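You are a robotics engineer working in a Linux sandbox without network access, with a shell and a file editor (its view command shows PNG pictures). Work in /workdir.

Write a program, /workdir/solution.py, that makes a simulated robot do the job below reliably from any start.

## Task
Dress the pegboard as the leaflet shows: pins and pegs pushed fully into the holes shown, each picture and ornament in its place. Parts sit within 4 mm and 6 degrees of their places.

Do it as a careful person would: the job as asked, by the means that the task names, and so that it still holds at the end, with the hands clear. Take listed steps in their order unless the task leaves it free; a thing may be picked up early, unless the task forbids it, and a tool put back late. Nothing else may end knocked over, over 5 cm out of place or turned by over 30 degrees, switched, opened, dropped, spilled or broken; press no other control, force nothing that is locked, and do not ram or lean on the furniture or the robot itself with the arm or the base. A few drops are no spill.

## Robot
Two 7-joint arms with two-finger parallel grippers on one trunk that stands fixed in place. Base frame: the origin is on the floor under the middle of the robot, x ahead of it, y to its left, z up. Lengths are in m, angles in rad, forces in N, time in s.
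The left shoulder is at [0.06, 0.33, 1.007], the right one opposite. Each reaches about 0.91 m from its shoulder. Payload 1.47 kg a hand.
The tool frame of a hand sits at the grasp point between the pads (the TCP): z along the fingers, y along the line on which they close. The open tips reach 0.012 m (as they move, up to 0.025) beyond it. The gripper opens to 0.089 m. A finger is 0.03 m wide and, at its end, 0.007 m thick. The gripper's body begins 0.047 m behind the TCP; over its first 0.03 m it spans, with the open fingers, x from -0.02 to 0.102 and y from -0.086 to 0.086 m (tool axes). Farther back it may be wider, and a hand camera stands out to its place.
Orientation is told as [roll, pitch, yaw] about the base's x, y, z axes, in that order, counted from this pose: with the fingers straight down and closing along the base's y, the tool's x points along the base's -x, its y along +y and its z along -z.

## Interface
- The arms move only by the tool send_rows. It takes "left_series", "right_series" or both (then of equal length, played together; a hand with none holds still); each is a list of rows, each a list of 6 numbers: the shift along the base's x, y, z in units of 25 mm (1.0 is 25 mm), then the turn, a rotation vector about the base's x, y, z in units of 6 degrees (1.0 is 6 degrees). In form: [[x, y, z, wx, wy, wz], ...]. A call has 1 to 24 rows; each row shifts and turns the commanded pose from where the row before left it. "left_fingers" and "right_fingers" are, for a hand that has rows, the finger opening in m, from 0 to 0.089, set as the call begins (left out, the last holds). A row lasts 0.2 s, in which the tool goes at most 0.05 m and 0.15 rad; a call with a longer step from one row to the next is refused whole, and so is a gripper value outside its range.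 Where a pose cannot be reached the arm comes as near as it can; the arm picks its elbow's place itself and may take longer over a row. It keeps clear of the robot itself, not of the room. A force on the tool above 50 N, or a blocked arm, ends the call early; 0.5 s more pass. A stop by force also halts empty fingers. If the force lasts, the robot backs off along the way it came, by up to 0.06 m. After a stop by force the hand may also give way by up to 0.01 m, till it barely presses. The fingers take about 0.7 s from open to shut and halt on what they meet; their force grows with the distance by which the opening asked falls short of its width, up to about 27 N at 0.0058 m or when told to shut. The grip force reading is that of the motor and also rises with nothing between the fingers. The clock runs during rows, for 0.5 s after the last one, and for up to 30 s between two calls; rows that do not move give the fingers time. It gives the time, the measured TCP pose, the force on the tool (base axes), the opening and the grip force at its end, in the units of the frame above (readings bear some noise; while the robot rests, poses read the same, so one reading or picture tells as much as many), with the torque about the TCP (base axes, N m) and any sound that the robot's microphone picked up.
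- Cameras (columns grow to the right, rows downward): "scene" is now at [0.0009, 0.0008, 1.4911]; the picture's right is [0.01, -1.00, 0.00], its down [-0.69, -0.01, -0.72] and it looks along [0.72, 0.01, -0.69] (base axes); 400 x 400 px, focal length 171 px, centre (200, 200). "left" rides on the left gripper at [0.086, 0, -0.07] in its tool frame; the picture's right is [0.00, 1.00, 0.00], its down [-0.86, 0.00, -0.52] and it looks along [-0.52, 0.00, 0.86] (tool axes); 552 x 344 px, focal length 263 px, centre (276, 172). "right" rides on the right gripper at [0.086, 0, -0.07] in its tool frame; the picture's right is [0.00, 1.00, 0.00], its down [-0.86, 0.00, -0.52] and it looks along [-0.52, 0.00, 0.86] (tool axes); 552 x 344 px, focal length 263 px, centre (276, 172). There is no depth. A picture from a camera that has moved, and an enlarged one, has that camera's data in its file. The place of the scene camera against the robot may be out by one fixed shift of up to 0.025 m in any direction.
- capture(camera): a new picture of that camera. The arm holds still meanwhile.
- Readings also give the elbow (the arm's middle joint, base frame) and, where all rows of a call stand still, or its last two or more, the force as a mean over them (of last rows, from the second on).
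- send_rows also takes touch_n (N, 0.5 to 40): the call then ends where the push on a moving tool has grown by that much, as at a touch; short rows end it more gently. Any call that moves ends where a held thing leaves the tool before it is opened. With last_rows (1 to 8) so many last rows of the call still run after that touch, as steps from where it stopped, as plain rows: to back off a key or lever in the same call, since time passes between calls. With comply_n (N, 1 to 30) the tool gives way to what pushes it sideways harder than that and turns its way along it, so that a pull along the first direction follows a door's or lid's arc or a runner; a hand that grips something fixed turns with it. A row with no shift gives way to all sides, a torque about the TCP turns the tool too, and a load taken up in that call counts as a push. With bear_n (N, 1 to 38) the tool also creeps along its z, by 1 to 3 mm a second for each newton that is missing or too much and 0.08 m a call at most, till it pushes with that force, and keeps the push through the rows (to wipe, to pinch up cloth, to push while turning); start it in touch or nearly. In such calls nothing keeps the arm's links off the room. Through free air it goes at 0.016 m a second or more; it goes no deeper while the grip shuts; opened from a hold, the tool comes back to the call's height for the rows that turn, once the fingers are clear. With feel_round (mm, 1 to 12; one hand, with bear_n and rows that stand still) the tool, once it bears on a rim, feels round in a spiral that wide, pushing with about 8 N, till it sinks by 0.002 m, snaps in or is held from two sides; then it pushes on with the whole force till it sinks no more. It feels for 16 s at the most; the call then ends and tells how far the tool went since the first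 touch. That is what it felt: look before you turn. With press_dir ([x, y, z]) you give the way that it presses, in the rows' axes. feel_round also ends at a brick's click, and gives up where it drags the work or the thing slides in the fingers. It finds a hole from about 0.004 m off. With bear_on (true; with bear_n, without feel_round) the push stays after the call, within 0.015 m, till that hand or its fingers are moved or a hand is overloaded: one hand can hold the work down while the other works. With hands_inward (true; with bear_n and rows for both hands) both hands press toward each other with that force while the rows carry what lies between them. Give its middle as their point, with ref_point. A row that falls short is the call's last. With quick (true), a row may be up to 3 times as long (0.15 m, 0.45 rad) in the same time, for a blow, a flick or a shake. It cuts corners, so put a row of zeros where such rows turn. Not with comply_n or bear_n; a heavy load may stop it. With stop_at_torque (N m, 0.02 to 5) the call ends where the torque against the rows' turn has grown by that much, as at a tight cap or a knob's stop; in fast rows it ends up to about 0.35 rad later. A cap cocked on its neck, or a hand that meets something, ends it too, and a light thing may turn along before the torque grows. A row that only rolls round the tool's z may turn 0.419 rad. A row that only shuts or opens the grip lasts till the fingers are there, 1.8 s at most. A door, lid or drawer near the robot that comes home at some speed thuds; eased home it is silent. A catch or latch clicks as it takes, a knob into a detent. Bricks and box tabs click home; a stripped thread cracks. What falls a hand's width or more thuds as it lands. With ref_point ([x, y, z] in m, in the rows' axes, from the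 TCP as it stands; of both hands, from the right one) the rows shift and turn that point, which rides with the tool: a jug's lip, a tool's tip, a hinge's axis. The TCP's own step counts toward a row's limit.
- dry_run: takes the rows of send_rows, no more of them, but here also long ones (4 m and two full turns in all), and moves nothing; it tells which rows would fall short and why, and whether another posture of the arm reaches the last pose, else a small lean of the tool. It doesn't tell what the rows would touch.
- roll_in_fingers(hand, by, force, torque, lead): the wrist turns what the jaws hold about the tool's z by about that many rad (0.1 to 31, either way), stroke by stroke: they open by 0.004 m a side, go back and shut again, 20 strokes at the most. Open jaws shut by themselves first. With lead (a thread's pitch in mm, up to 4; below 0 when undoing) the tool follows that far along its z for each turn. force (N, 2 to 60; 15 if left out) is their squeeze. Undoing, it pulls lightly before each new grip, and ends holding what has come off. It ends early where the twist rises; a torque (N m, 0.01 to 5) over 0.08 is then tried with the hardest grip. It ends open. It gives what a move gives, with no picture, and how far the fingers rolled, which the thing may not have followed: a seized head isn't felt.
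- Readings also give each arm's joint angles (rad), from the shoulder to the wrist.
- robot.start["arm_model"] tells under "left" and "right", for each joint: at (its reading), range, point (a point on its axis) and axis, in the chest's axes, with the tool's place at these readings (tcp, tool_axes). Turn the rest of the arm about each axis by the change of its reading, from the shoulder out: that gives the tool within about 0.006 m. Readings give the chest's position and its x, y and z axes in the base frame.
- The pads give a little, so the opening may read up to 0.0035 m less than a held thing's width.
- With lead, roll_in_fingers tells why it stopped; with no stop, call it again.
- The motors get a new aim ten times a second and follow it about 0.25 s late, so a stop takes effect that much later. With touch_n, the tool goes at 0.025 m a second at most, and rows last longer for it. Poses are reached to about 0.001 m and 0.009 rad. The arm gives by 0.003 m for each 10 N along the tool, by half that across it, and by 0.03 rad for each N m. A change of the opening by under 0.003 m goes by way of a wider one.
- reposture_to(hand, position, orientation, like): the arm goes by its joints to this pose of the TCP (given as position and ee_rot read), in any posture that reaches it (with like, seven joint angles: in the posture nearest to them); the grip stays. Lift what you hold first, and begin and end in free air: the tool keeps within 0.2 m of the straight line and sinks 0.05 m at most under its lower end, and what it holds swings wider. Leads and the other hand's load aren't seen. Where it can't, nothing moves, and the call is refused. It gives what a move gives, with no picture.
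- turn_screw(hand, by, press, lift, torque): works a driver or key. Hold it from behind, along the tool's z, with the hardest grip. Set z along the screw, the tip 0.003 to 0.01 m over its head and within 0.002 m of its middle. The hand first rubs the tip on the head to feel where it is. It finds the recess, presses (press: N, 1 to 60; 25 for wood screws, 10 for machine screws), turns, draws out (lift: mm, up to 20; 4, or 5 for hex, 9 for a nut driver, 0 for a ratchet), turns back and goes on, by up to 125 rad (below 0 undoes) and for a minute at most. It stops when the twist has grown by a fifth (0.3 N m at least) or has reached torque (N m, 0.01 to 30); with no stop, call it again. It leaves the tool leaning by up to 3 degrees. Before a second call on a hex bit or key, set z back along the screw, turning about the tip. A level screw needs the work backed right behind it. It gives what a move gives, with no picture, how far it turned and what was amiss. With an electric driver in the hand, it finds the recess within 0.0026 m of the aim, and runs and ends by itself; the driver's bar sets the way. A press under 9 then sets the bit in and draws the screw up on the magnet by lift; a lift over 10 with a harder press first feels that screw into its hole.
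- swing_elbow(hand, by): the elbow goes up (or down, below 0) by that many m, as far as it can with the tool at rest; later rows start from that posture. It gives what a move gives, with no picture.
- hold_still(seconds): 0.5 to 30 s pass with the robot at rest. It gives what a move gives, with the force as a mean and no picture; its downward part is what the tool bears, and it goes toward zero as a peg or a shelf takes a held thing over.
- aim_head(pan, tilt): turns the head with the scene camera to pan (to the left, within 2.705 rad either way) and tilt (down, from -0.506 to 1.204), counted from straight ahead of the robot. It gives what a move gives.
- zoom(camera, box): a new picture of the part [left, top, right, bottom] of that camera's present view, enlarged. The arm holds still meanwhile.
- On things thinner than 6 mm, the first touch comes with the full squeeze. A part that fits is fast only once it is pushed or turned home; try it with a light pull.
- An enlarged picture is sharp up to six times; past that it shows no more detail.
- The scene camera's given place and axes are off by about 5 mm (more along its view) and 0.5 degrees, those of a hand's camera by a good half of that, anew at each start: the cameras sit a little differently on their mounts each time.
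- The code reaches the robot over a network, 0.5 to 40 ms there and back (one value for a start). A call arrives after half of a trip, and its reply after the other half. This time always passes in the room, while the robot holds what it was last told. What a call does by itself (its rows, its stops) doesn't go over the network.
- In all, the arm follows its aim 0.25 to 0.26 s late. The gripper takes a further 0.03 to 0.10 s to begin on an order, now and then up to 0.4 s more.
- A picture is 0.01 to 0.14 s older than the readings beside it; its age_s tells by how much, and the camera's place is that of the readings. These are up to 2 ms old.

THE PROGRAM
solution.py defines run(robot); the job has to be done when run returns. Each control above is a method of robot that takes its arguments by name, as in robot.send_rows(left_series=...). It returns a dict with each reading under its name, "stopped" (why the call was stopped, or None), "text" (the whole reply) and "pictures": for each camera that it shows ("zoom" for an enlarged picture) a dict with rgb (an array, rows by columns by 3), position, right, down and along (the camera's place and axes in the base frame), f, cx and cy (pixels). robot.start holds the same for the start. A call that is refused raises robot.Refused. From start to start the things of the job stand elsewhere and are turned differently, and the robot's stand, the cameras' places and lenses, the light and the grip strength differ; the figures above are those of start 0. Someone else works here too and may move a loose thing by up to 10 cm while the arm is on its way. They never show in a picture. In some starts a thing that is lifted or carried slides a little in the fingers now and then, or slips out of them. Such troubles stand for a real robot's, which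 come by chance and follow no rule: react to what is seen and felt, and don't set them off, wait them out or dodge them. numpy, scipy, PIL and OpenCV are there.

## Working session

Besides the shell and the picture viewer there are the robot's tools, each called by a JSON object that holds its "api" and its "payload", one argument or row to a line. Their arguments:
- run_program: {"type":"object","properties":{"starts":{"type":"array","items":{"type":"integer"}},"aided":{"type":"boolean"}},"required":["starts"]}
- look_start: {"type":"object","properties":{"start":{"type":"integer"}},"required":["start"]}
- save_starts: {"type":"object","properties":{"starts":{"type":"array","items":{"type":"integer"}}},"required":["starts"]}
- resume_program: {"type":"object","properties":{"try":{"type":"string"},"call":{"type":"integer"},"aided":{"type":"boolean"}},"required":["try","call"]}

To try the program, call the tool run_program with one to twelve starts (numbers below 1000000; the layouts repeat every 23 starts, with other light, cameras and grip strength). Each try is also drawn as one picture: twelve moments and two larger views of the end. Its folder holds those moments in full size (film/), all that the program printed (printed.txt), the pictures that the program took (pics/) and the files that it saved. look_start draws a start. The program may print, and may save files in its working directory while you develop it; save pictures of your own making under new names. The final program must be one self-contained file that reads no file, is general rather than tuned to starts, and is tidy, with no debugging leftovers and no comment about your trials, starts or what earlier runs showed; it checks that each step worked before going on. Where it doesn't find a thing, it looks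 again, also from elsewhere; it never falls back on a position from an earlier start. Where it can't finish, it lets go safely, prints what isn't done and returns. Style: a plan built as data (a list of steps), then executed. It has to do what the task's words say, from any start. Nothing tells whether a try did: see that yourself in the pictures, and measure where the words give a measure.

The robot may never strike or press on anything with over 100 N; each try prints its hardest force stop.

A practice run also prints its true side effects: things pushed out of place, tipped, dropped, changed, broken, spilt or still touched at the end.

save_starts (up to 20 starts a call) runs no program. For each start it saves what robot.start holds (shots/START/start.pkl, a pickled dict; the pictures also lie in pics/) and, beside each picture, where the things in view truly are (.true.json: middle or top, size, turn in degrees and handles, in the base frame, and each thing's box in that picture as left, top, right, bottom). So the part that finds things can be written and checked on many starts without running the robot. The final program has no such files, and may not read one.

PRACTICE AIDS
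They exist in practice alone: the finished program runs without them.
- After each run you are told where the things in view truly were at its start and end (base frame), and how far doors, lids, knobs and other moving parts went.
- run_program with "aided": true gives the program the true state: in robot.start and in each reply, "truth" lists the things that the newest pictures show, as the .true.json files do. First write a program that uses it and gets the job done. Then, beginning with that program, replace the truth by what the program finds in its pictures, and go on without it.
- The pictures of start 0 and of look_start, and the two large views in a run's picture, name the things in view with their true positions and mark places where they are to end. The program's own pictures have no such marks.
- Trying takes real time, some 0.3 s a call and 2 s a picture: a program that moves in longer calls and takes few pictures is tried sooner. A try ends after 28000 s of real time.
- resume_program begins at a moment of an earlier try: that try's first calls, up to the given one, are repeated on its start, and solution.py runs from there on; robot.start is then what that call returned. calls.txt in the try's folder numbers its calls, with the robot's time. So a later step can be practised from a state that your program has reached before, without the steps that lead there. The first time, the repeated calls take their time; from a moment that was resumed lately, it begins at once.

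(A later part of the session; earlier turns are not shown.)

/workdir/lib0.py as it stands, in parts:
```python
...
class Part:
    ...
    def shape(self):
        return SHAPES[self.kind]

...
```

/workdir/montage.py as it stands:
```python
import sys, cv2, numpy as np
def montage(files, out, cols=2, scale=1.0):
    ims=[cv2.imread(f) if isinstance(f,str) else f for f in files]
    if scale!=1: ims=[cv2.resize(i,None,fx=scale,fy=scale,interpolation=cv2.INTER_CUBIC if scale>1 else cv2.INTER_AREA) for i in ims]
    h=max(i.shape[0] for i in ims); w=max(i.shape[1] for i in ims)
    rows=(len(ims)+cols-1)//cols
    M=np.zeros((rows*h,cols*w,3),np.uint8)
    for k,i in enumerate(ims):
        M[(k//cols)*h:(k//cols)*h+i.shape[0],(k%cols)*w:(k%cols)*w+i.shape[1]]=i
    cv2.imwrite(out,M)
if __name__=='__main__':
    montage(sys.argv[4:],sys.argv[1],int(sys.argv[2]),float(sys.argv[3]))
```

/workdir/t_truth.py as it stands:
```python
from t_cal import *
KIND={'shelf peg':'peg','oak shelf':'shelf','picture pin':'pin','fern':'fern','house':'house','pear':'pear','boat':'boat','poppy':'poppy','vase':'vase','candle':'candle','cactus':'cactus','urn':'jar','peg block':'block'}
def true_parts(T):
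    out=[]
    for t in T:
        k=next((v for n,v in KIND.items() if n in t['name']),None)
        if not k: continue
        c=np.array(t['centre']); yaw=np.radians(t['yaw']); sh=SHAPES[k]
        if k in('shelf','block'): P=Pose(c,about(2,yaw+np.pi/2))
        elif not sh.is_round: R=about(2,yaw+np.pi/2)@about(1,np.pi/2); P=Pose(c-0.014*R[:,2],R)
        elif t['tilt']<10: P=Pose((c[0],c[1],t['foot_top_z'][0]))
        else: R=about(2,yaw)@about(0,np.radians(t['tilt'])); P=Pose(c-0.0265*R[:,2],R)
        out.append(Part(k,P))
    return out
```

{"api": "run_program", "payload": {
  "starts": [0,1,8,10],
  "aided": true
}}

```text
start 0: the program ran to its end; ended at 501 s after 348 calls; force stops 0; side effects: pb boat is still touched; picture: runs/018_start0/film.png
truly, at the start (base frame, m): black shelf peg middle [0.59, -0.195, 0.794], turned -87.0 degrees; black shelf peg middle [0.592, -0.243, 0.794], turned -87.0 degrees; black shelf peg middle [0.595, -0.291, 0.794], turned -87.0 degrees; black shelf peg middle [0.597, -0.339, 0.794], turned -87.0 degrees; little oak shelf middle [0.563, -0.031, 0.749], turned -97.0 degrees; little oak shelf middle [0.665, -0.034, 0.749], turned -88.0 degrees; brass picture pin middle [0.725, -0.064, 0.766], turned -101.0 degrees; black-framed fern miniature middle [0.607, 0.362, 0.748], turned -106.0 degrees; brass picture pin middle [0.74, -0.128, 0.766], turned -72.0 degrees; gold-framed house miniature middle [0.596, 0.196, 0.748], turned -88.0 degrees; brass picture pin middle [0.554, -0.365, 0.778], turned 132.0 degrees; white-framed pear miniature middle [0.584, 0.117, 0.748], turned -90.0 degrees; brass picture pin middle [0.649, -0.288, 0.766], turned 159.0 degrees; red-framed boat miniature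 middle [0.583, 0.48, 0.748], turned -89.0 degrees; brass picture pin middle [0.563, -0.461, 0.766], turned -142.0 degrees; green-framed poppy miniature middle [0.601, 0.275, 0.748], turned -90.0 degrees
truly, at the end (base frame, m): little oak shelf middle [0.563, -0.031, 0.749], turned -97.0 degrees; little oak shelf middle [0.665, -0.034, 0.749], turned -88.0 degrees; brass picture pin middle [0.8, 0.095, 1.044], turned 101.0 degrees; black-framed fern miniature middle [0.796, 0.223, 1.0], turned -90.0 degrees; brass picture pin middle [0.8, 0.225, 1.044], turned 79.0 degrees; gold-framed house miniature middle [0.796, 0.095, 1.0], turned -90.0 degrees; brass picture pin middle [0.788, -0.034, 0.903], turned -92.0 degrees; white-framed pear miniature middle [0.797, 0.03, 0.943], turned -90.0 degrees; brass picture pin middle [0.8, 0.03, 0.974], turned -92.0 degrees; red-framed boat miniature middle [0.26, 0.528, 1.073], turned 0.0 degrees; brass picture pin middle [0.8, -0.165, 0.904], turned 94.0 degrees; green-framed poppy miniature middle [0.601, 0.275, 0.748], turned -90.0 degrees; little blue vase middle [0.686, 0.116, 0.77], turned -49.0 degrees; little cream candle middle [0.704, -0.382, 0.764], turned 158.0 degrees; little potted cactus middle [0.697, 0.448, 0.77], turned 50.0 degrees; little yellow urn middle [0.782, 0.35, 0.766], turned 58.0 degrees
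SETBACK boat the left arm falls short of a pose
SETBACK boat the boat cannot be fitted as it is held
SETBACK boat the boat cannot be fitted as it is held

start 1: the program ran to its end; ended at 1379 s after 937 calls; force stops 0; side effects: none; picture: runs/018_start1/film.png
truly, at the start (base frame, m): black shelf peg middle [0.612, -0.313, 0.794], turned -90.0 degrees; black shelf peg middle [0.612, -0.361, 0.794], turned -90.0 degrees; black shelf peg middle [0.612, -0.409, 0.794], turned -90.0 degrees; black shelf peg middle [0.612, -0.457, 0.794], turned -90.0 degrees; little oak shelf middle [0.552, -0.158, 0.749], turned -88.0 degrees; little oak shelf middle [0.739, -0.064, 0.749], turned -79.0 degrees; brass picture pin middle [0.716, -0.384, 0.766], turned 112.0 degrees; black-framed fern miniature middle [0.591, 0.276, 0.748], turned -91.0 degrees; brass picture pin middle [0.525, 0.002, 0.766], turned -135.0 degrees; gold-framed house miniature middle [0.587, 0.074, 0.748], turned -91.0 degrees; brass picture pin middle [0.75, -0.188, 0.766], turned 77.0 degrees; white-framed pear miniature middle [0.613, -0.016, 0.748], turned -97.0 degrees; brass picture pin middle [0.53, -0.357, 0.766], turned -5.0 degrees; red-framed boat miniature middle [0.659, 0.361, 0.748], turned -89.0 degrees; brass picture pin middle [0.529, -0.455, 0.766], turned -136.0 degrees; green-framed poppy miniature middle [0.581, 0.189, 0.748], turned -88.0 degrees
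truly, at the end (base frame, m): black shelf peg middle [0.785, -0.005, 0.834], turned 94.0 degrees; black shelf peg middle [0.785, 0.125, 0.834], turned 92.0 degrees; black shelf peg middle [0.785, -0.136, 0.974], turned 93.0 degrees; little oak shelf middle [0.773, 0.06, 0.842], turned -90.0 degrees; little oak shelf middle [0.774, -0.202, 0.982], turned -88.0 degrees; brass picture pin middle [0.8, -0.005, 1.045], turned -91.0 degrees; black-framed fern miniature middle [0.795, 0.125, 1.0], turned -90.0 degrees; brass picture pin middle [0.8, -0.135, 0.905], turned -95.0 degrees; gold-framed house miniature middle [0.795, -0.004, 1.0], turned -90.0 degrees; brass picture pin middle [0.8, 0.126, 1.044], turned -80.0 degrees; white-framed pear miniature middle [0.796, -0.069, 0.943], turned -90.0 degrees; brass picture pin middle [0.8, -0.07, 0.974], turned 89.0 degrees; red-framed boat miniature middle [0.797, -0.135, 0.86], turned -90.0 degrees; brass picture pin middle [0.8, -0.265, 0.905], turned 88.0 degrees; green-framed poppy miniature middle [0.794, -0.263, 0.86], turned -90.0 degrees; little blue vase middle [0.777, 0.105, 0.881], turned -21.0 degrees

start 8: the program ran to its end; ended at 1555 s after 1069 calls; force stops 0; side effects: pb shelf1 on the floor; picture: runs/018_start8/film.png
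truly, at the start (base frame, m): black shelf peg middle [0.627, -0.29, 0.794], turned -88.0 degrees; black shelf peg middle [0.629, -0.338, 0.794], turned -88.0 degrees; black shelf peg middle [0.631, -0.386, 0.794], turned -88.0 degrees; black shelf peg middle [0.632, -0.434, 0.794], turned -88.0 degrees; little oak shelf middle [0.578, -0.14, 0.749], turned -90.0 degrees; little oak shelf middle [0.689, -0.12, 0.749], turned -90.0 degrees; brass picture pin middle [0.637, -0.555, 0.766], turned 32.0 degrees; black-framed fern miniature middle [0.644, 0.258, 0.748], turned -82.0 degrees; brass picture pin middle [0.753, -0.169, 0.766], turned 26.0 degrees; gold-framed house miniature middle [0.587, 0.08, 0.748], turned -91.0 degrees; brass picture pin middle [0.756, -0.42, 0.766], turned -148.0 degrees; white-framed pear miniature middle [0.579, -0.004, 0.748], turned -86.0 degrees; brass picture pin middle [0.513, -0.186, 0.766], turned 99.0 degrees; red-framed boat miniature middle [0.587, 0.356, 0.748], turned -78.0 degrees; brass picture pin middle [0.601, -0.524, 0.766], turned 148.0 degrees; green-framed poppy miniature middle [0.596, 0.173, 0.748], turned -92.0 degrees
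truly, at the end (base frame, m): black shelf peg middle [0.785, -0.135, 0.974], turned 89.0 degrees; black shelf peg middle [0.785, -0.004, 0.834], turned 88.0 degrees; black shelf peg middle [0.785, 0.126, 0.834], turned 89.0 degrees; little oak shelf middle [0.771, -0.2, 0.982], turned -90.0 degrees; little oak shelf middle [0.327, 0.614, 0.009], turned -110.0 degrees; brass picture pin middle [0.8, -0.135, 0.904], turned -91.0 degrees; black-framed fern miniature middle [0.795, 0.125, 1.0], turned -90.0 degrees; brass picture pin middle [0.8, -0.005, 1.044], turned 77.0 degrees; gold-framed house miniature middle [0.796, -0.004, 1.0], turned -90.0 degrees; brass picture pin middle [0.8, 0.125, 1.044], turned -102.0 degrees; white-framed pear miniature middle [0.797, -0.071, 0.943], turned -90.0 degrees; brass picture pin middle [0.8, -0.07, 0.974], turned -78.0 degrees; red-framed boat miniature middle [0.795, -0.134, 0.86], turned -90.0 degrees; brass picture pin middle [0.8, -0.265, 0.904], turned 101.0 degrees; green-framed poppy miniature middle [0.794, -0.264, 0.86], turned -90.0 degrees; little blue vase middle [0.776, 0.026, 0.756], turned 98.0 degrees
SETBACK vase the vase is not in its place
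SETBACK candle the candle is not in its place
SETBACK cactus the hand met something on its way to the cactus
SETBACK vase no way to take a vase to its place
SETBACK candle no way to take a candle to its place
SETBACK cactus the hand met something on its way to the cactus
SETBACK jar the jar is not in its place
SETBACK vase no way to take a vase to its place
SETBACK candle no way to take a candle to its place
SETBACK cactus the hand met something on its way to the cactus
SETBACK jar no way to take a jar to its place

start 10: the program ran to its end; ended at 830 s after 631 calls; force stops 0; side effects: pb peg2 is still touched; picture: runs/018_start10/film.png
truly, at the start (base frame, m): black shelf peg middle [0.607, -0.238, 0.794], turned -89.0 degrees; black shelf peg middle [0.608, -0.286, 0.794], turned -89.0 degrees; black shelf peg middle [0.609, -0.334, 0.794], turned -89.0 degrees; black shelf peg middle [0.61, -0.382, 0.794], turned -89.0 degrees; little oak shelf middle [0.577, -0.077, 0.749], turned -89.0 degrees; little oak shelf middle [0.683, -0.035, 0.749], turned -93.0 degrees; brass picture pin middle [0.729, -0.165, 0.772], turned 121.0 degrees; black-framed fern miniature middle [0.619, 0.361, 0.748], turned -92.0 degrees; brass picture pin middle [0.671, -0.242, 0.766], turned 7.0 degrees; gold-framed house miniature middle [0.584, 0.18, 0.748], turned -86.0 degrees; brass picture pin middle [0.713, -0.312, 0.766], turned -20.0 degrees; white-framed pear miniature middle [0.577, 0.089, 0.748], turned -119.0 degrees; brass picture pin middle [0.659, -0.184, 0.766], turned -51.0 degrees; red-framed boat miniature middle [0.69, 0.468, 0.748], turned -89.0 degrees; brass picture pin middle [0.515, -0.432, 0.766], turned 127.0 degrees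; green-framed poppy miniature middle [0.601, 0.285, 0.748], turned -89.0 degrees
truly, at the end (base frame, m): black shelf peg middle [0.785, -0.165, 0.974], turned 90.0 degrees; black shelf peg middle [0.785, -0.035, 0.974], turned 92.0 degrees; black shelf peg middle [0.25, -0.521, 1.073], turned -36.0 degrees; black shelf peg middle [0.785, 0.224, 0.834], turned 93.0 degrees; little oak shelf middle [0.577, -0.077, 0.749], turned -89.0 degrees; little oak shelf middle [0.683, -0.035, 0.749], turned -93.0 degrees; brass picture pin middle [0.8, 0.225, 1.044], turned 102.0 degrees; black-framed fern miniature middle [0.796, 0.225, 1.0], turned -89.0 degrees; brass picture pin middle [0.8, 0.029, 0.974], turned 91.0 degrees; gold-framed house miniature middle [0.795, 0.094, 1.0], turned -90.0 degrees; brass picture pin middle [0.8, 0.095, 1.045], turned 90.0 degrees; white-framed pear miniature middle [0.797, 0.03, 0.943], turned -90.0 degrees; brass picture pin middle [0.8, -0.035, 0.904], turned 93.0 degrees; red-framed boat miniature middle [0.793, -0.035, 0.86], turned -90.0 degrees; brass picture pin middle [0.8, -0.165, 0.904], turned -92.0 degrees; green-framed poppy miniature middle [0.797, -0.164, 0.86], turned -90.0 degrees
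SETBACK peg the peg does not go into its place
SETBACK peg the peg does not go into its place
SETBACK peg the peg does not go into its place
SETBACK peg the peg does not go into its place
```

View /workdir/runs/018_start1/film.png

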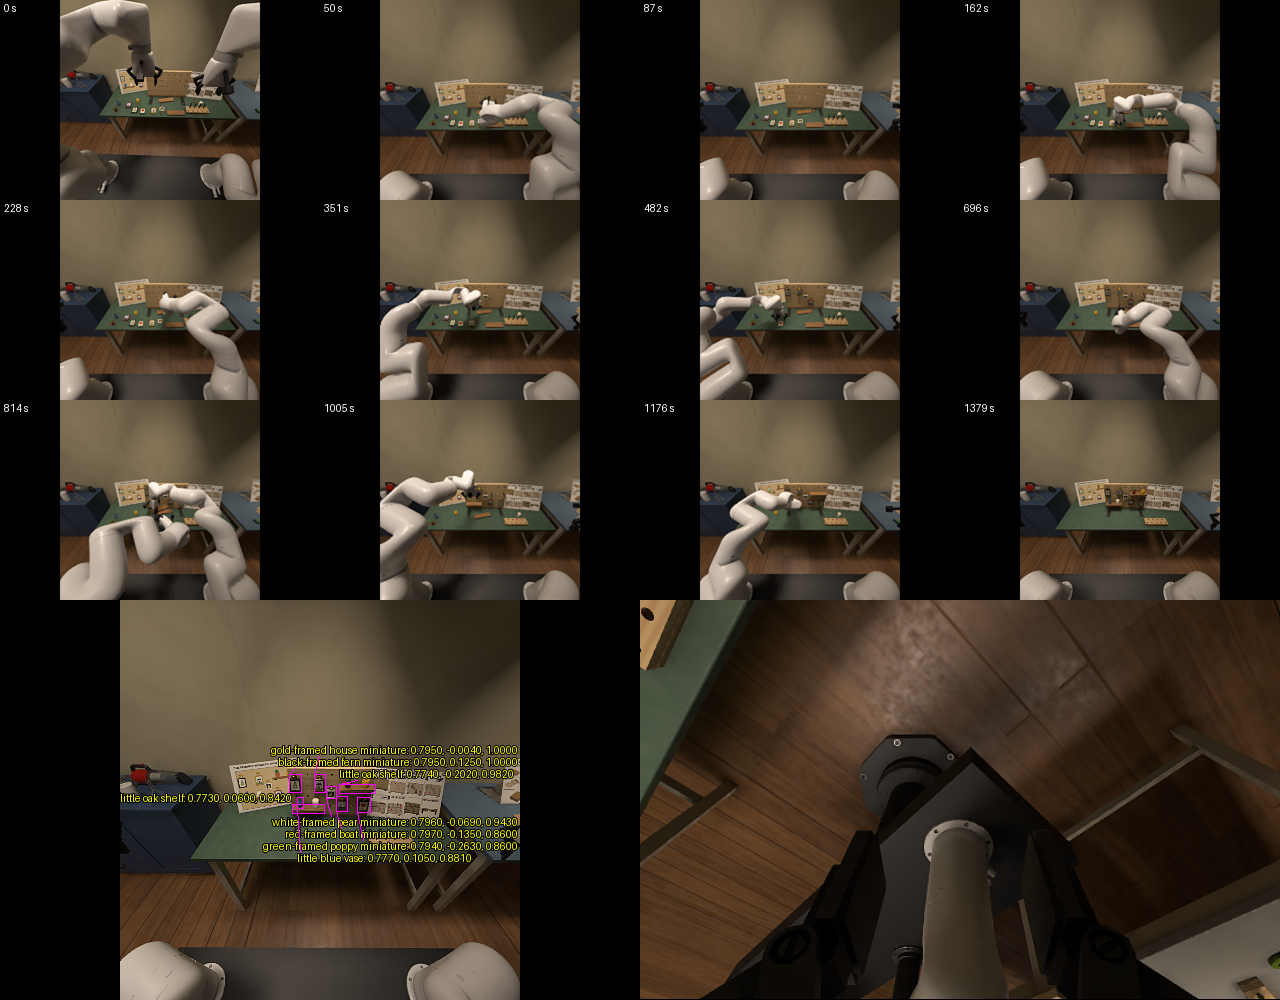

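```bash
cd /workdir; cat > show.sh <<'E'
#!/bin/sh
# show.sh RUN FROM TO : notes between two call numbers, compact
awk -v a=$2 -v b=$3 '{n=substr($1,2)+0} n>=a && n<=b' runs/$1/notes.txt | grep -v " width " | sed 's/true-believed/t-b/; s/  */ /g; s/\[ /[/g; s/ \]/]/g; s/\. / /g; s/array//g' | cut -c1-${4:-170}
E
chmod +x show.sh; ./show.sh 018_start1 480 2000
```

```text
[480 723s] pressed off F [-4 0 1.7] w 0.0
[482 726s] PLAN peg 0.195 -0.21 | right cost 0.0+0.4 open 28 z[0 0 -1.] x[0 1 0.]
[488 734s] pick [-0.3 0.8 0.] share 0.66 t-b [0.6 -1.1 -0.1] yaw -90.0 tilt 0
[501 753s] fit peg 0.195 -0.21 | right cost 0.0+0.7 open 28 z[1 0 0.] x[0 -0.9 -0.4]
[503 754s] grip [-0.7 -0 -0.] [-0 -1.4 -0.] 0.67 t-b [-0.2 1.4 0.9] yaw 90.0 tilt 90
[507 760s] pushed off [-0.6 0.5 -0.6] F [-1.1 1.1 0.4] w 11.5
[508 760s] grip [1.2 0 -0.] [0 2 -0.] 0.6 t-b [0.4 0.6 0.7] yaw 89.0 tilt 90
[508 760s] grip [1.1 0 2.8] [-0 8.3 -0.] 0.59 t-b [0.4 0.6 0.7] yaw 89.0 tilt 90
[511 764s] placed [5.1 -0 -0.8] share 0.8 t-b [-5.2 -1 -0.3] yaw 92.0 tilt 92
[516 771s] pressed off F [-3.4 -0.1 2.1] w 0.0
[518 773s] placed [3.6 -0 -1.3] share 0.76 t-b [-3.8 1 0.2] yaw 90.0 tilt 92
[523 780s] pressed off F [-1.6 -0.9 0.9] w 0.0
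[524 782s] PLAN shelf 0.13 -0.21 | right cost 0.1+0.4 open 72 z[0 0 -1.] x[-0 1 0.]
[530 791s] pick [-0.2 -0.4 0.] share 0.89 t-b [0.2 0.3 -0.1] yaw -88.0 tilt 0
[539 804s] meet shelf 0.13 -0.21 | right cost 0.0+0.3 open 66 z[-0 0 -1.] x[-0.5 0.9 0.] | left cost 0.0+0.4 open 28 z[0.9 0.5 0.] x[0.5 -0.9 0.]
[542 808s] grip [-1.1 -0 1.] [0 -1.1 0.] 0.78 t-b [-0.3 0 0.4] yaw -61.0 tilt 0
[549 817s] grip [1.3 0 -0.9] [-0 1.7 -0.] 0.65 t-b [-0.2 1 1.4] yaw -61.0 tilt 0
[549 817s] grip [1.4 0 -1.] [-0 1 0.] 0.68 t-b [-0.2 1 1.4] yaw -61.0 tilt 0
[562 839s] fit shelf 0.13 -0.21 | left cost 0.0+0.3 open 34 z[1 -0 0.] x[-0 -1 0.]
[564 840s] grip [-0.4 0 1.5] [-0 -2 0.] 0.74 t-b [-0.3 -0 0.3] yaw -90.0 tilt 0
[568 847s] lowered off [-1.3 -0 -1.3] F [0.3 0 1.] w 17.9
[569 849s] pushed off [-0.3 0.1 -1.2] F [0.6 -0.1 0.4] w 17.9
[572 852s] placed [2.4 1.2 -2.9] share 0.78 t-b [-4.5 -1.2 0.8] yaw -92.0 tilt 3
[583 867s] grip [0.3 -0 -1.4] [-0 0.8 0.] 0.73 t-b [-3.6 -1.8 -0.] yaw -91.0 tilt 1
[587 874s] lowered off [-2.1 1 -1.7] F [-0.2 0.8 -0.1] w 17.9
[588 876s] pushed off [3.1 0.2 -1.4] F [-1.1 -0.3 0.2] w 17.9
[591 880s] placed [4.5 3.3 -2.5] share 0.81 t-b [-4.6 -4.3 0.4] yaw -90.0 tilt 3
[602 894s] grip [-1.3 0 -3.] [0 0.7 -0.] 0.77 t-b [-4.4 -3.8 -0.2] yaw -90.0 tilt 1
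[606 900s] lowered off [-2.2 -0.2 4.1] F [1 -0.3 0.] w 18.1
[609 903s] grip [-0.2 0 -0.6] [-0 -0.4 -0.] 0.81 t-b [-0.6 -4.9 0.5] yaw -90.0 tilt 0
[613 909s] lowered off [-2.8 -0.6 4.9] F [0.1 -0.7 0.8] w 18.1
[616 912s] grip [0.2 -0 0.1] [-0 0.1 -0.] 0.8 t-b [-0.4 -5.5 0.1] yaw -90.0 tilt 1
[620 918s] lowered off [-0.1 1.1 4.] F [-0.3 0.6 -0.2] w 18.1
[621 919s] pushed off [1.2 -0 4.4] F [0.3 1 1.4] w 18.1
[623 923s] DRAG shelf -0.13 -0.07 | left cost 0.0+0.6 open 86 z[0.5 -0 -0.9] x[-0.9 0 -0.5]
[628 935s] pick [0.6 -0.2 0.] share 0.8 t-b [-0.2 0.1 -0.1] yaw -79.0 tilt 0
[631 942s] dragged off F [0.1 -0.3 7.8] w 73.7
[656 975s] DRAG shelf -0.13 -0.07 | left cost 0.0+0.6 open 86 z[0.3 -0 -1.] x[-1 0 -0.3]
[660 987s] pick [0.2 -0.3 0.] share 0.74 t-b [-0.2 -0.1 -0.1] yaw -79.0 tilt 0
[663 993s] dragged off F [2.3 0.2 7.3] w 70.8
[687 1021s] PLAN shelf -0.13 -0.07 | right cost 0.1+0.5 open 72 z[0 0 -1.] x[-0.3 1 0.]
[692 1034s] pick [-0.3 0.3 0.] share 0.87 t-b [0.9 -0.7 -0.1] yaw -74.0 tilt 0
[701 1048s] meet shelf -0.13 -0.07 | right cost 0.0+0.1 open 66 z[0 -0 -1.] x[-0 1 -0.] | left cost 0.4+0.4 open 28 z[1 -0 0.] x[-0 -1 0.]
[704 1051s] grip [-0.3 0 0.9] [-0 -0 -0.] 0.88 t-b [0.3 -0.5 -0.2] yaw -90.0 tilt 0
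[710 1058s] grip [0.6 0 0.4] [-0 -0.1 -0.] 0.72 t-b [0.2 -0.7 0.2] yaw -90.0 tilt 0
[722 1077s] fit shelf -0.13 -0.07 | left cost 0.0+0.6 open 34 z[1 0 -0.] x[0 -1 0.]
[724 1078s] grip [0.1 0 0.4] [0 -0.4 0.] 0.83 t-b [-0.1 0 -0.2] yaw -90.0 tilt 0
[728 1085s] lowered off [-1.8 -1.2 -0.8] F [-0.4 0.8 0.9] w 18.1
[729 1086s] pushed off [0.5 -0.8 -0.6] F [-0.1 -0.7 -1.2] w 18.1
[733 1092s] placed [3.6 0.3 -2.4] share 0.8 t-b [-2.5 -1.4 0.3] yaw -90.0 tilt 3
[744 1106s] grip [-0.7 0 -2.3] [0 1.7 -0.] 0.74 t-b [-3.4 -1 0.5] yaw -92.0 tilt 0
[748 1113s] lowered off [-2.3 0.6 -0.9] F [-0.3 1.7 -1.6] w 18.1
[749 1115s] pushed off [1.5 0.5 -0.3] F [-1 2.4 -1.3] w 18.1
[752 1118s] placed [3.6 3 -4.1] share 0.8 t-b [-4.5 -5.1 1.9] yaw -89.0 tilt 3
[763 1133s] grip [0.1 -0 0.4] [-0 1.3 -0.] 0.71 t-b [-4.1 -5.4 0.3] yaw -90.0 tilt 1
[767 1140s] lowered off [-0.8 2.7 -2.3] F [0.6 1.2 0.3] w 17.8
[768 1142s] pushed off [3 2.7 -1.9] F [-2 3 0.8] w 17.8
[770 1146s] PLAN vase 0.175 -0.192 | left cost 0.8+0.3 open 53 z[0 0.9 -0.5] x[0 0.5 0.9]
[777 1156s] pick [-0.3 -0.2 0.] share 0.76 t-b [-0.4 0.1 -0.1] yaw 48.0 tilt 0
[788 1172s] fit vase 0.175 -0.192 | left cost 0.0+1.0 open 53 z[0.8 0.3 -0.5] x[0.5 0.2 0.9]
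[790 1173s] grip [1.5 -0 -1.1] [0 0.6 -0.] 0.92 t-b [0.5 0.2 0.3] yaw -19.0 tilt 0
[794 1179s] lowered off [2 0.2 0.6] F [0.7 -0.5 1.5] w 37.4
[797 1183s] placed [-1.7 -0.3 0.] share 0.64 t-b [2.6 0.3 -2.1] yaw -21.0 tilt 3
[797 1183s] PLAN candle 0.085 -0.192 | right cost 0.2+0.3 open 52 z[-0 -0.6 -0.8] x[0 0.8 -0.6]
[803 1192s] pick [-0.3 -1.7 0.] share 0.73 t-b [0.2 2.1 -0.4] yaw -126.0 tilt 0
[815 1210s] fit candle 0.085 -0.192 | right cost 0.0+0.2 open 51 z[0.6 -0 -0.8] x[-0.8 0 -0.6]
[817 1212s] grip [0 -0 0.1] [-0 1.9 -0.] 0.65 t-b [-2.2 -0.1 -0.6] yaw -36.0 tilt 0
[821 1218s] lowered off [0.8 0.8 -1.1] F [0 -0.1 -0.3] w 35.1
[824 1222s] placed [-9.7 0.9 0.] share 0.5 t-b [6.6 -0.9 -2.4] yaw -35.0 tilt 3
[834 1235s] grip [-3.7 0 5.3] [-0 -3.9 -0.] 0.71 t-b [6.3 0.1 -2.5] yaw -34.0 tilt 3
[838 1241s] lowered off [-0.2 1.2 -0.5] F [0 0.5 0.2] w 35.1
[841 1245s] placed [-6 0.7 0.] share 0.7 t-b [4.9 0.2 -2.4] yaw -34.0 tilt 3
[852 1259s] grip [-2 0 3.7] [0 -4.4 0.] 0.71 t-b [4.3 -0.1 -2.3] yaw -34.0 tilt 3
[856 1265s] lowered off [1.7 -0.1 -0.3] F [0.3 -0.3 0.6] w 35.1
[858 1269s] PLAN cactus -0.085 -0.052 | left cost 0.3+0.4 open 55 z[0.7 0.7 -0.3] x[0.2 0.2 0.9]
[865 1279s] pick [-0.2 0.2 0.] share 0.73 t-b [-0.6 -0.5 -0.1] yaw -105.0 tilt 0
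[876 1297s] fit cactus -0.085 -0.052 | left cost 0.0+0.8 open 54 z[0.9 -0 -0.3] x[0.3 0 0.9]
[878 1298s] grip [0.4 -0 -0.1] [-0 -0.2 0.] 0.53 t-b [-0 0.4 0.2] yaw -150.0 tilt 0
[878 1298s] grip [1.7 -0 -2.1] [-0 2.3 -0.] 0.57 t-b [-0 0.4 0.2] yaw -150.0 tilt 0
[882 1305s] lowered off [-0.2 -1 -1.3] F [-0.2 0 0.2] w 38.4
[885 1308s] placed [-4.1 -0.8 0.] share 0.44 t-b [2.2 -0.3 -2.1] yaw -148.0 tilt 3
[896 1322s] grip [0 0 2.6] [-0 4.1 -0.] 0.6 t-b [1.5 -0.4 -1.8] yaw -148.0 tilt 3
[896 1322s] grip [-1.7 0 3.6] [-0 1.4 -0.] 0.56 t-b [1.5 -0.4 -1.8] yaw -148.0 tilt 3
[900 1328s] lowered off [-0.2 0.6 0.1] F [0.3 0.5 0.3] w 37.9
[903 1332s] placed [-1.8 0.8 0.] share 0.45 t-b [-1.1 -0.8 -2.1] yaw -147.0 tilt 3
[903 1332s] PLAN jar -0.175 -0.052 | right cost 0.8+2.0 open 56 z[0.8 0.3 -0.5] x[0.5 0.2 0.9]
[910 1347s] pick [-0.6 0.1 0.] share 0.54 t-b [-0.3 -0.2 -0.1] yaw 92.0 tilt 0
[922 1366s] fit jar -0.175 -0.052 | right cost 0.0+0.3 open 56 z[0.9 0 -0.5] x[0.5 -0 0.9]
[924 1368s] grip [1.1 0 -2.4] [-0 3.4 -0.] 0.64 t-b [-0.7 0.2 0.] yaw 70.0 tilt 0
[924 1368s] grip [1.2 0 -2.5] [-0 3.4 -0.] 0.64 t-b [-0.7 0.2 0.] yaw 70.0 tilt 0
[927 1372s] lowered off [0.6 -1.6 1.8] F [0.3 -0.5 0.9] w 40.0
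[930 1376s] placed [-0.7 -1.4 0.] share 0.4 t-b [-1.2 -0.7 -2.1] yaw 71.0 tilt 3
```

```bash
cd /workdir; python t_log.py 018_start1 3 0.85 503 511 564 572 733 790 797 817 824 878 885 924
```

```text
(no output)
```

View /workdir/v/a.png

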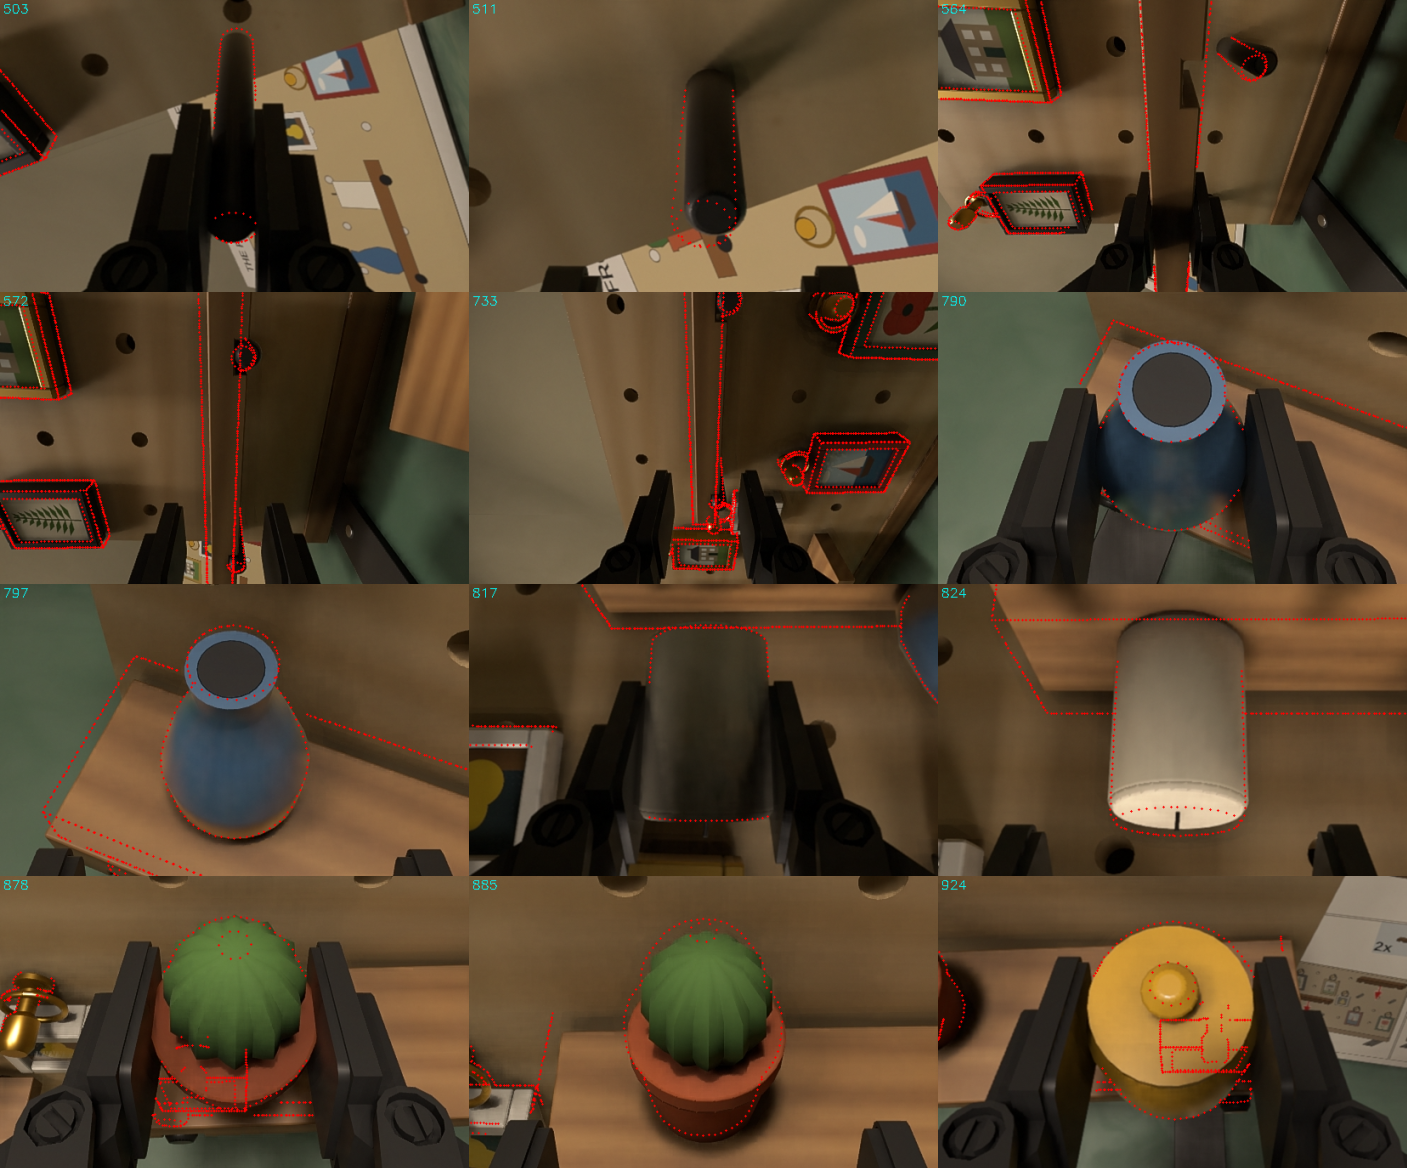

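```bash
cd /workdir; ./show.sh 018_start0 84 125; echo ...; ./show.sh 018_start0 310 2000; echo; ./show.sh 018_start10 520 580 | head -24; echo; ./show.sh 018_start8 0 2000 | grep -n "shelf" | head
```

```text
[92 147s] pressed off F [-3.5 0.1 0.8] w 0.0
[94 149s] placed [1.3 -0 -0.2] share 0.89 t-b [-1.7 -0.1 -0.9] yaw 94.0 tilt 92
[94 149s] PLAN pin -0.065 -0.14 | right cost 0.0+0.4 open 30 z[0 0 -1.] x[0.3 0.9 0.]
[98 156s] pick [0.1 0.3 0.] share 0.89 t-b [-0.1 -0.6 -0.6] yaw 132.0 tilt 0
[110 174s] fit pin -0.065 -0.14 | right cost 0.0+0.4 open 30 z[1 0 0.] x[0 -0.4 -0.9]
[112 175s] grip [-1.1 -0 0.5] [-0 -0.5 0.] 0.94 t-b [-0.3 0.1 0.6] yaw -90.0 tilt 90
[116 181s] pushed off [0.6 -0.1 -0.2] F [-6.3 0.4 1.] w 13.6
[117 181s] grip [0.4 -0 -0.2] [0 0.2 -0.] 0.95 t-b [-0.1 0.1 0.] yaw -90.0 tilt 90
[120 185s] placed [2.9 -0 0.9] share 0.81 t-b [-3.4 -0.1 -2.] yaw -89.0 tilt 92
[125 192s] pressed off F [-2.6 -1.4 0.9] w 0.1
...
[310 450s] lowered off [2 0.5 -1.5] F [0.8 0.3 -0.4] w 58.0
[313 454s] placed [0.8 -1.9 -1.7] share 0.8 t-b [-0.9 -0.2 1.9] yaw -90.0 tilt 1
[313 454s] PLAN boat -0.065 -0.14 | left cost 0.0+0.4 open 74 z[0 0 -1.] x[1 0 0.]
[317 460s] pick [-0.1 -0.3 0.] share 0.77 t-b [0.2 -0.3 -0.1] yaw -89.0 tilt 90
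[330 478s] fit boat -0.065 -0.14 | left cost 0.0+0.5 open 74 z[1 -0 0.] x[-0 0 1.]
[332 479s] grip [2.1 0 6.6] [0 6.3 0.] 0.31 t-b [17.9 0.4 1.6] yaw -90.0 tilt 29
[332 479s] grip [-3.2 0 -0.8] [0 24.6 0.] 0.54 t-b [17.9 0.4 1.6] yaw -90.0 tilt 29
[336 486s] threaded off [-16.6 0 7.5] F [-0.8 -0.3 0.3] w 58.0
[339 488s] grip [2.7 0 -3.8] [0 8.1 -0.] 0.45 t-b [18 0.4 -4.2] yaw -90.0 tilt 0
[339 488s] grip [4.8 -0 0.6] [0 14.4 -0.] 0.79 t-b [18 0.4 -4.2] yaw -90.0 tilt 0
[342 492s] SETBACK the left arm falls short of a pose
[344 496s] parts 21 [('boat', ([-86., -64., 169.]), ([0., -0., 1.]))]
[344 496s] SETBACK the boat cannot be fitted as it is held
[344 496s] parts 21 [('boat', ([-86., -64., 169.]), ([0., -0., 1.]))]
[344 496s] SETBACK the boat cannot be fitted as it is held
[344 496s] parts 21 [('boat', ([-86., -64., 169.]), ([0., -0., 1.]))]

[522 704s] grip [-0.2 0 0.2] [0 0.1 0.] 0.88 t-b [-3.7 -1.7 -1.7] yaw 92.0 tilt 91
[526 710s] pushed off [3.1 1.8 1.3] F [-2.5 -0.2 1.5] w 11.7
[527 710s] grip [-0.5 -0 2.4] [-0 4.6 -0.] 0.84 t-b [-3.1 -2.7 -2.4] yaw 92.0 tilt 91
[530 714s] placed [4.5 -0 -0.2] share 0.91 t-b [-4.6 -1.1 -1.] yaw 93.0 tilt 92
[535 721s] pressed off F [-2.2 -0.2 0.3] w 0.2
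[537 722s] placed [3.6 -0 -1.4] share 0.83 t-b [-3.7 0.9 0.2] yaw 91.0 tilt 92
[542 730s] pressed off F [-1.4 -0.1 -0.4] w 0.1
[543 732s] PLAN peg 0.065 -0.21 | right cost 0.0+0.4 open 28 z[0 0 -1.] x[-0 1 0.]
[548 738s] pick [0 -1.8 0.] share 0.69 t-b [0.5 1.9 -0.2] yaw -89.0 tilt 0
[560 756s] fit peg 0.065 -0.21 | right cost 0.0+0.6 open 28 z[1 -0 0.] x[-0 -0.9 0.4]
[562 757s] grip [-1.4 0 3.5] [0 0.7 -0.] 0.81 t-b [0.5 -1.1 0.8] yaw 90.0 tilt 90
[566 762s] pushed off [-17.6 6 -2.9] F [-0.5 0.6 -0.1] w 11.6
[567 762s] grip [0.4 0 -0.1] [0 6.3 0.] 0.73 t-b [-4.5 -5.9 2.4] yaw 81.0 tilt 93
[570 765s] grip [-0.1 -0 2.1] [-0 5.7 0.] 0.77 t-b [-3.2 -6.2 3.1] yaw 88.0 tilt 91
[574 770s] pushed off [-16.9 4.3 -4.2] F [-0.5 -0.6 -1.4] w 11.6
[575 770s] grip [1.4 -0 -1.1] [-0 5.6 -0.] 0.82 t-b [-5.2 -9 3.7] yaw 88.0 tilt 91
[578 773s] grip [0.6 0 -0.2] [-0 1.2 -0.] 0.84 t-b [-3.7 -7.8 3.1] yaw 93.0 tilt 89

1:[56 84s] Counter({'pin': 5, 'peg': 4, 'shelf': 2, 'block': 1, 'boat': 1, 'house': 1, 'poppy': 1, 'fern': 1, 'pear': 1, 'vase': 1, 'candle': 1, 'cactus': 1, 'jar': 1})
124:[549 811s] PLAN shelf 0.13 -0.21 | right cost 0.1+0.3 open 72 z[0 0 -1.] x[0 1 0.]
126:[564 834s] meet shelf 0.13 -0.21 | right cost 0.0+0.1 open 66 z[-0 -0 -1.] x[0 1 -0.] | left cost 0.4+0.4 open 28 z[1 -0 0.] x[-0 -1 0.]
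129:[586 864s] fit shelf 0.13 -0.21 | left cost 0.0+1.0 open 28 z[1 0 0.] x[0 -1 0.]
138:[615 903s] PLAN shelf -0.13 -0.07 | right cost 0.1+0.3 open 72 z[0 0 -1.] x[-0 1 0.]
141:[629 926s] meet shelf -0.13 -0.07 | right cost 0.0+0.1 open 66 z[0 0 -1.] x[-0 1 0.] | left cost 0.4+0.4 open 28 z[1 -0 0.] x[-0 -1 0.]
144:[649 954s] fit shelf -0.13 -0.07 | left cost 0.0+0.6 open 34 z[1 -0 0.] x[-0 -1 0.]
```

```bash
cd /workdir; ./show.sh 018_start0 125 135; echo ...; ./show.sh 018_start10 500 523; echo;  ./show.sh 018_start8 549 780 | grep -v PLAN | cut -c1-130; python t_log.py 018_start0 3 0.75 120 127 332 339; cp v/a.png v/b.png; python t_log.py 018_start10 3 0.75 548 562 567 570
```

```text
[125 192s] pressed off F [-2.6 -1.4 0.9] w 0.1
[127 194s] placed [2.6 -0 0.5] share 0.82 t-b [-3.1 -1.1 -1.6] yaw -88.0 tilt 92
[132 201s] pressed off F [-1.9 -0.1 0.4] w 0.1
[133 203s] PLAN pin 0.0 -0.07 | right cost 0.0+0.4 open 30 z[0 0 -1.] x[0.9 0.4 0.]
...
[500 678s] pick [-0 0.6 0.] share 0.69 t-b [0.4 -0.6 -0.2] yaw -89.0 tilt 0
[512 696s] fit peg -0.065 -0.07 | right cost 0.0+0.4 open 28 z[1 0 -0.] x[-0 -0.7 -0.7]
[514 697s] grip [-3.2 0 2.5] [0 0.5 0.] 0.88 t-b [-0.2 1.2 1.] yaw 90.0 tilt 90
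[518 702s] pushed off [-19.3 0.2 -1.] F [-0.6 -0.5 0.] w 11.7
[519 702s] grip [-0.2 -0 0.2] [-0 2.3 -0.] 0.82 t-b [-2.7 -2 -2.5] yaw 88.0 tilt 89
[522 704s] grip [-0.2 0 0.2] [0 0.1 0.] 0.88 t-b [-3.7 -1.7 -1.7] yaw 92.0 tilt 91

[555 820s] pick [0.3 0.6 0.] share 0.86 t-b [-0.5 -0.1 -0.2] yaw -90.0 tilt 0
[564 834s] meet shelf 0.13 -0.21 | right cost 0.0+0.1 open 66 z[-0 -0 -1.] x[0 1 -0.] | left cost 0.4+0.4 open 28 z[1 -0 0.] x[-0 
[568 838s] grip [-0.4 0 0.9] [-0 0 -0.] 0.91 t-b [-0.1 -0.4 0.3] yaw -90.0 tilt 0
[574 845s] grip [-0.8 0 0.7] [-0 0.3 0.] 0.72 t-b [-0.1 -0.4 0.3] yaw -90.0 tilt 0
[586 864s] fit shelf 0.13 -0.21 | left cost 0.0+1.0 open 28 z[1 0 0.] x[0 -1 0.]
[588 865s] grip [0.4 0 3.5] [0 0.6 -0.] 0.7 t-b [0.5 0.9 0.5] yaw -90.0 tilt 0
[592 872s] lowered off [-1.8 0.1 -1.6] F [0.5 0.1 3.1] w 17.9
[593 873s] pushed off [2.9 -0.9 -1.4] F [-0.8 0.7 3.] w 17.9
[596 877s] placed [3.6 3.6 -2.9] share 0.85 t-b [-4.2 -2.7 0.7] yaw -89.0 tilt 3
[607 891s] grip [-0 0 2.2] [0 -1 -0.] 0.86 t-b [-4.2 -3.4 0.7] yaw -90.0 tilt 1
[611 898s] lowered off [-1.5 1.5 1.7] F [1.2 1.3 -1.1] w 17.9
[612 899s] pushed off [2.8 0.7 1.9] F [0.6 1.1 -0.4] w 17.9
[615 903s] placed [0.4 0.6 -0.6] share 0.48 t-b [-61 -0.7 -3.6] yaw -87.0 tilt 1
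[616 903s] sound heard: thud
[620 913s] pick [0.6 1.1 0.] share 0.84 t-b [-0.2 -0.9 -0.2] yaw -90.0 tilt 0
[629 926s] meet shelf -0.13 -0.07 | right cost 0.0+0.1 open 66 z[0 0 -1.] x[-0 1 0.] | left cost 0.4+0.4 open 28 z[1 -0 0.] x[-0 -
[632 930s] grip [-1.5 0 0.9] [0 0.1 -0.] 0.95 t-b [0 -1 -0.4] yaw -90.0 tilt 0
[638 936s] grip [0.3 0 -0.3] [0 0.1 -0.] 0.74 t-b [0.2 0.8 0.9] yaw -90.0 tilt 0
[649 954s] fit shelf -0.13 -0.07 | left cost 0.0+0.6 open 34 z[1 -0 0.] x[-0 -1 0.]
[651 955s] grip [0.5 0 3.9] [0 3.4 -0.] 0.65 t-b [-0 0.7 0.] yaw -90.0 tilt 1
[655 962s] lowered off [-2.8 -1.4 -1.5] F [0 0 0.8] w 18.0
[656 963s] pushed off [1.6 -0.5 -1.1] F [-3.8 0.9 -1.5] w 18.0
[659 967s] placed [3.5 0 -3.9] share 0.83 t-b [-6.2 -0.2 1.7] yaw -88.0 tilt 3
[670 981s] grip [0.2 0 1.2] [-0 -1.5 0.] 0.8 t-b [-5.6 -0.5 -0.] yaw -88.0 tilt 1
[673 988s] lowered off [-2.5 -0.7 -2.4] F [0.5 0 0.5] w 17.8
[674 990s] pushed off [2.6 -0.2 -2.2] F [0.6 0.1 1.5] w 17.8
[677 994s] placed [2.6 -0.1 -4.3] share 0.87 t-b [-7.3 -0 2.] yaw -89.0 tilt 3
[688 1009s] grip [0.1 -0 -0.2] [0 -0.6 -0.] 0.84 t-b [-6.8 0.3 0.1] yaw -89.0 tilt 1
[692 1016s] lowered off [-2.2 0.1 -2.2] F [-0.2 0.1 0.8] w 17.8
[693 1017s] pushed off [2.7 -0.1 -1.3] F [-1.1 -0.4 0.7] w 17.8
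[700 1027s] pick [0.1 -0.1 0.] share 0.75 t-b [0.3 0.4 -0.2] yaw -31.0 tilt 0
[712 1044s] fit vase 0.175 -0.192 | left cost 0.0+0.1 open 53 z[0.8 -0 -0.6] x[0.6 0 0.8]
[714 1045s] grip [1.6 0 -1.4] [-0 0.2 0.] 0.77 t-b [0.4 -0.2 -0.3] yaw -54.0 tilt 0
[718 1051s] lowered off [0.5 -0.2 -5.6] F [-0.2 -1 -1.] w 37.4
[721 1055s] placed [5.8 2.9 0.] share 0.14 t-b [-14.4 -83.1 -126.2] yaw 86.0 tilt 104
[721 1055s] SETBACK the vase is not in its place
[744 1085s] parts 20 []
[749 1096s] pick [0.1 -0.8 0.] share 0.74 t-b [-0.9 0.4 -0.5] yaw -89.0 tilt 0
[757 1110s] fit candle 0.085 -0.192 | right cost 0.0+0.5 open 52 z[0.8 0 -0.6] x[0.6 0 0.8]
[759 1111s] grip [-0.1 0 -1.] [-0 -0.2 0.] 0.76 t-b [-0.6 -0.3 -0.8] yaw -44.0 tilt 0
[763 1118s] lowered off [0 0.2 -5.8] F [-0.5 -1.1 0.] w 36.3
[766 1122s] placed [5.1 -4.6 0.] share 0.16 t-b [1.2 12.5 -77.5] yaw -41.0 tilt 24
[766 1122s] SETBACK the candle is not in its place
```

```bash
cd /workdir; python - <<'E'
import cv2,numpy as np
from montage import montage
a=cv2.imread('v/b.png'); b=cv2.imread('v/a.png'); h=a.shape[0]//2; w=a.shape[1]//3
t=lambda m:[m[:h,:w],m[:h,w:2*w],m[:h,2*w:3*w],m[h:2*h,:w]]
montage(t(a)+t(b),'v/c.png',4,0.9)
E
```

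```text
(no output)
```

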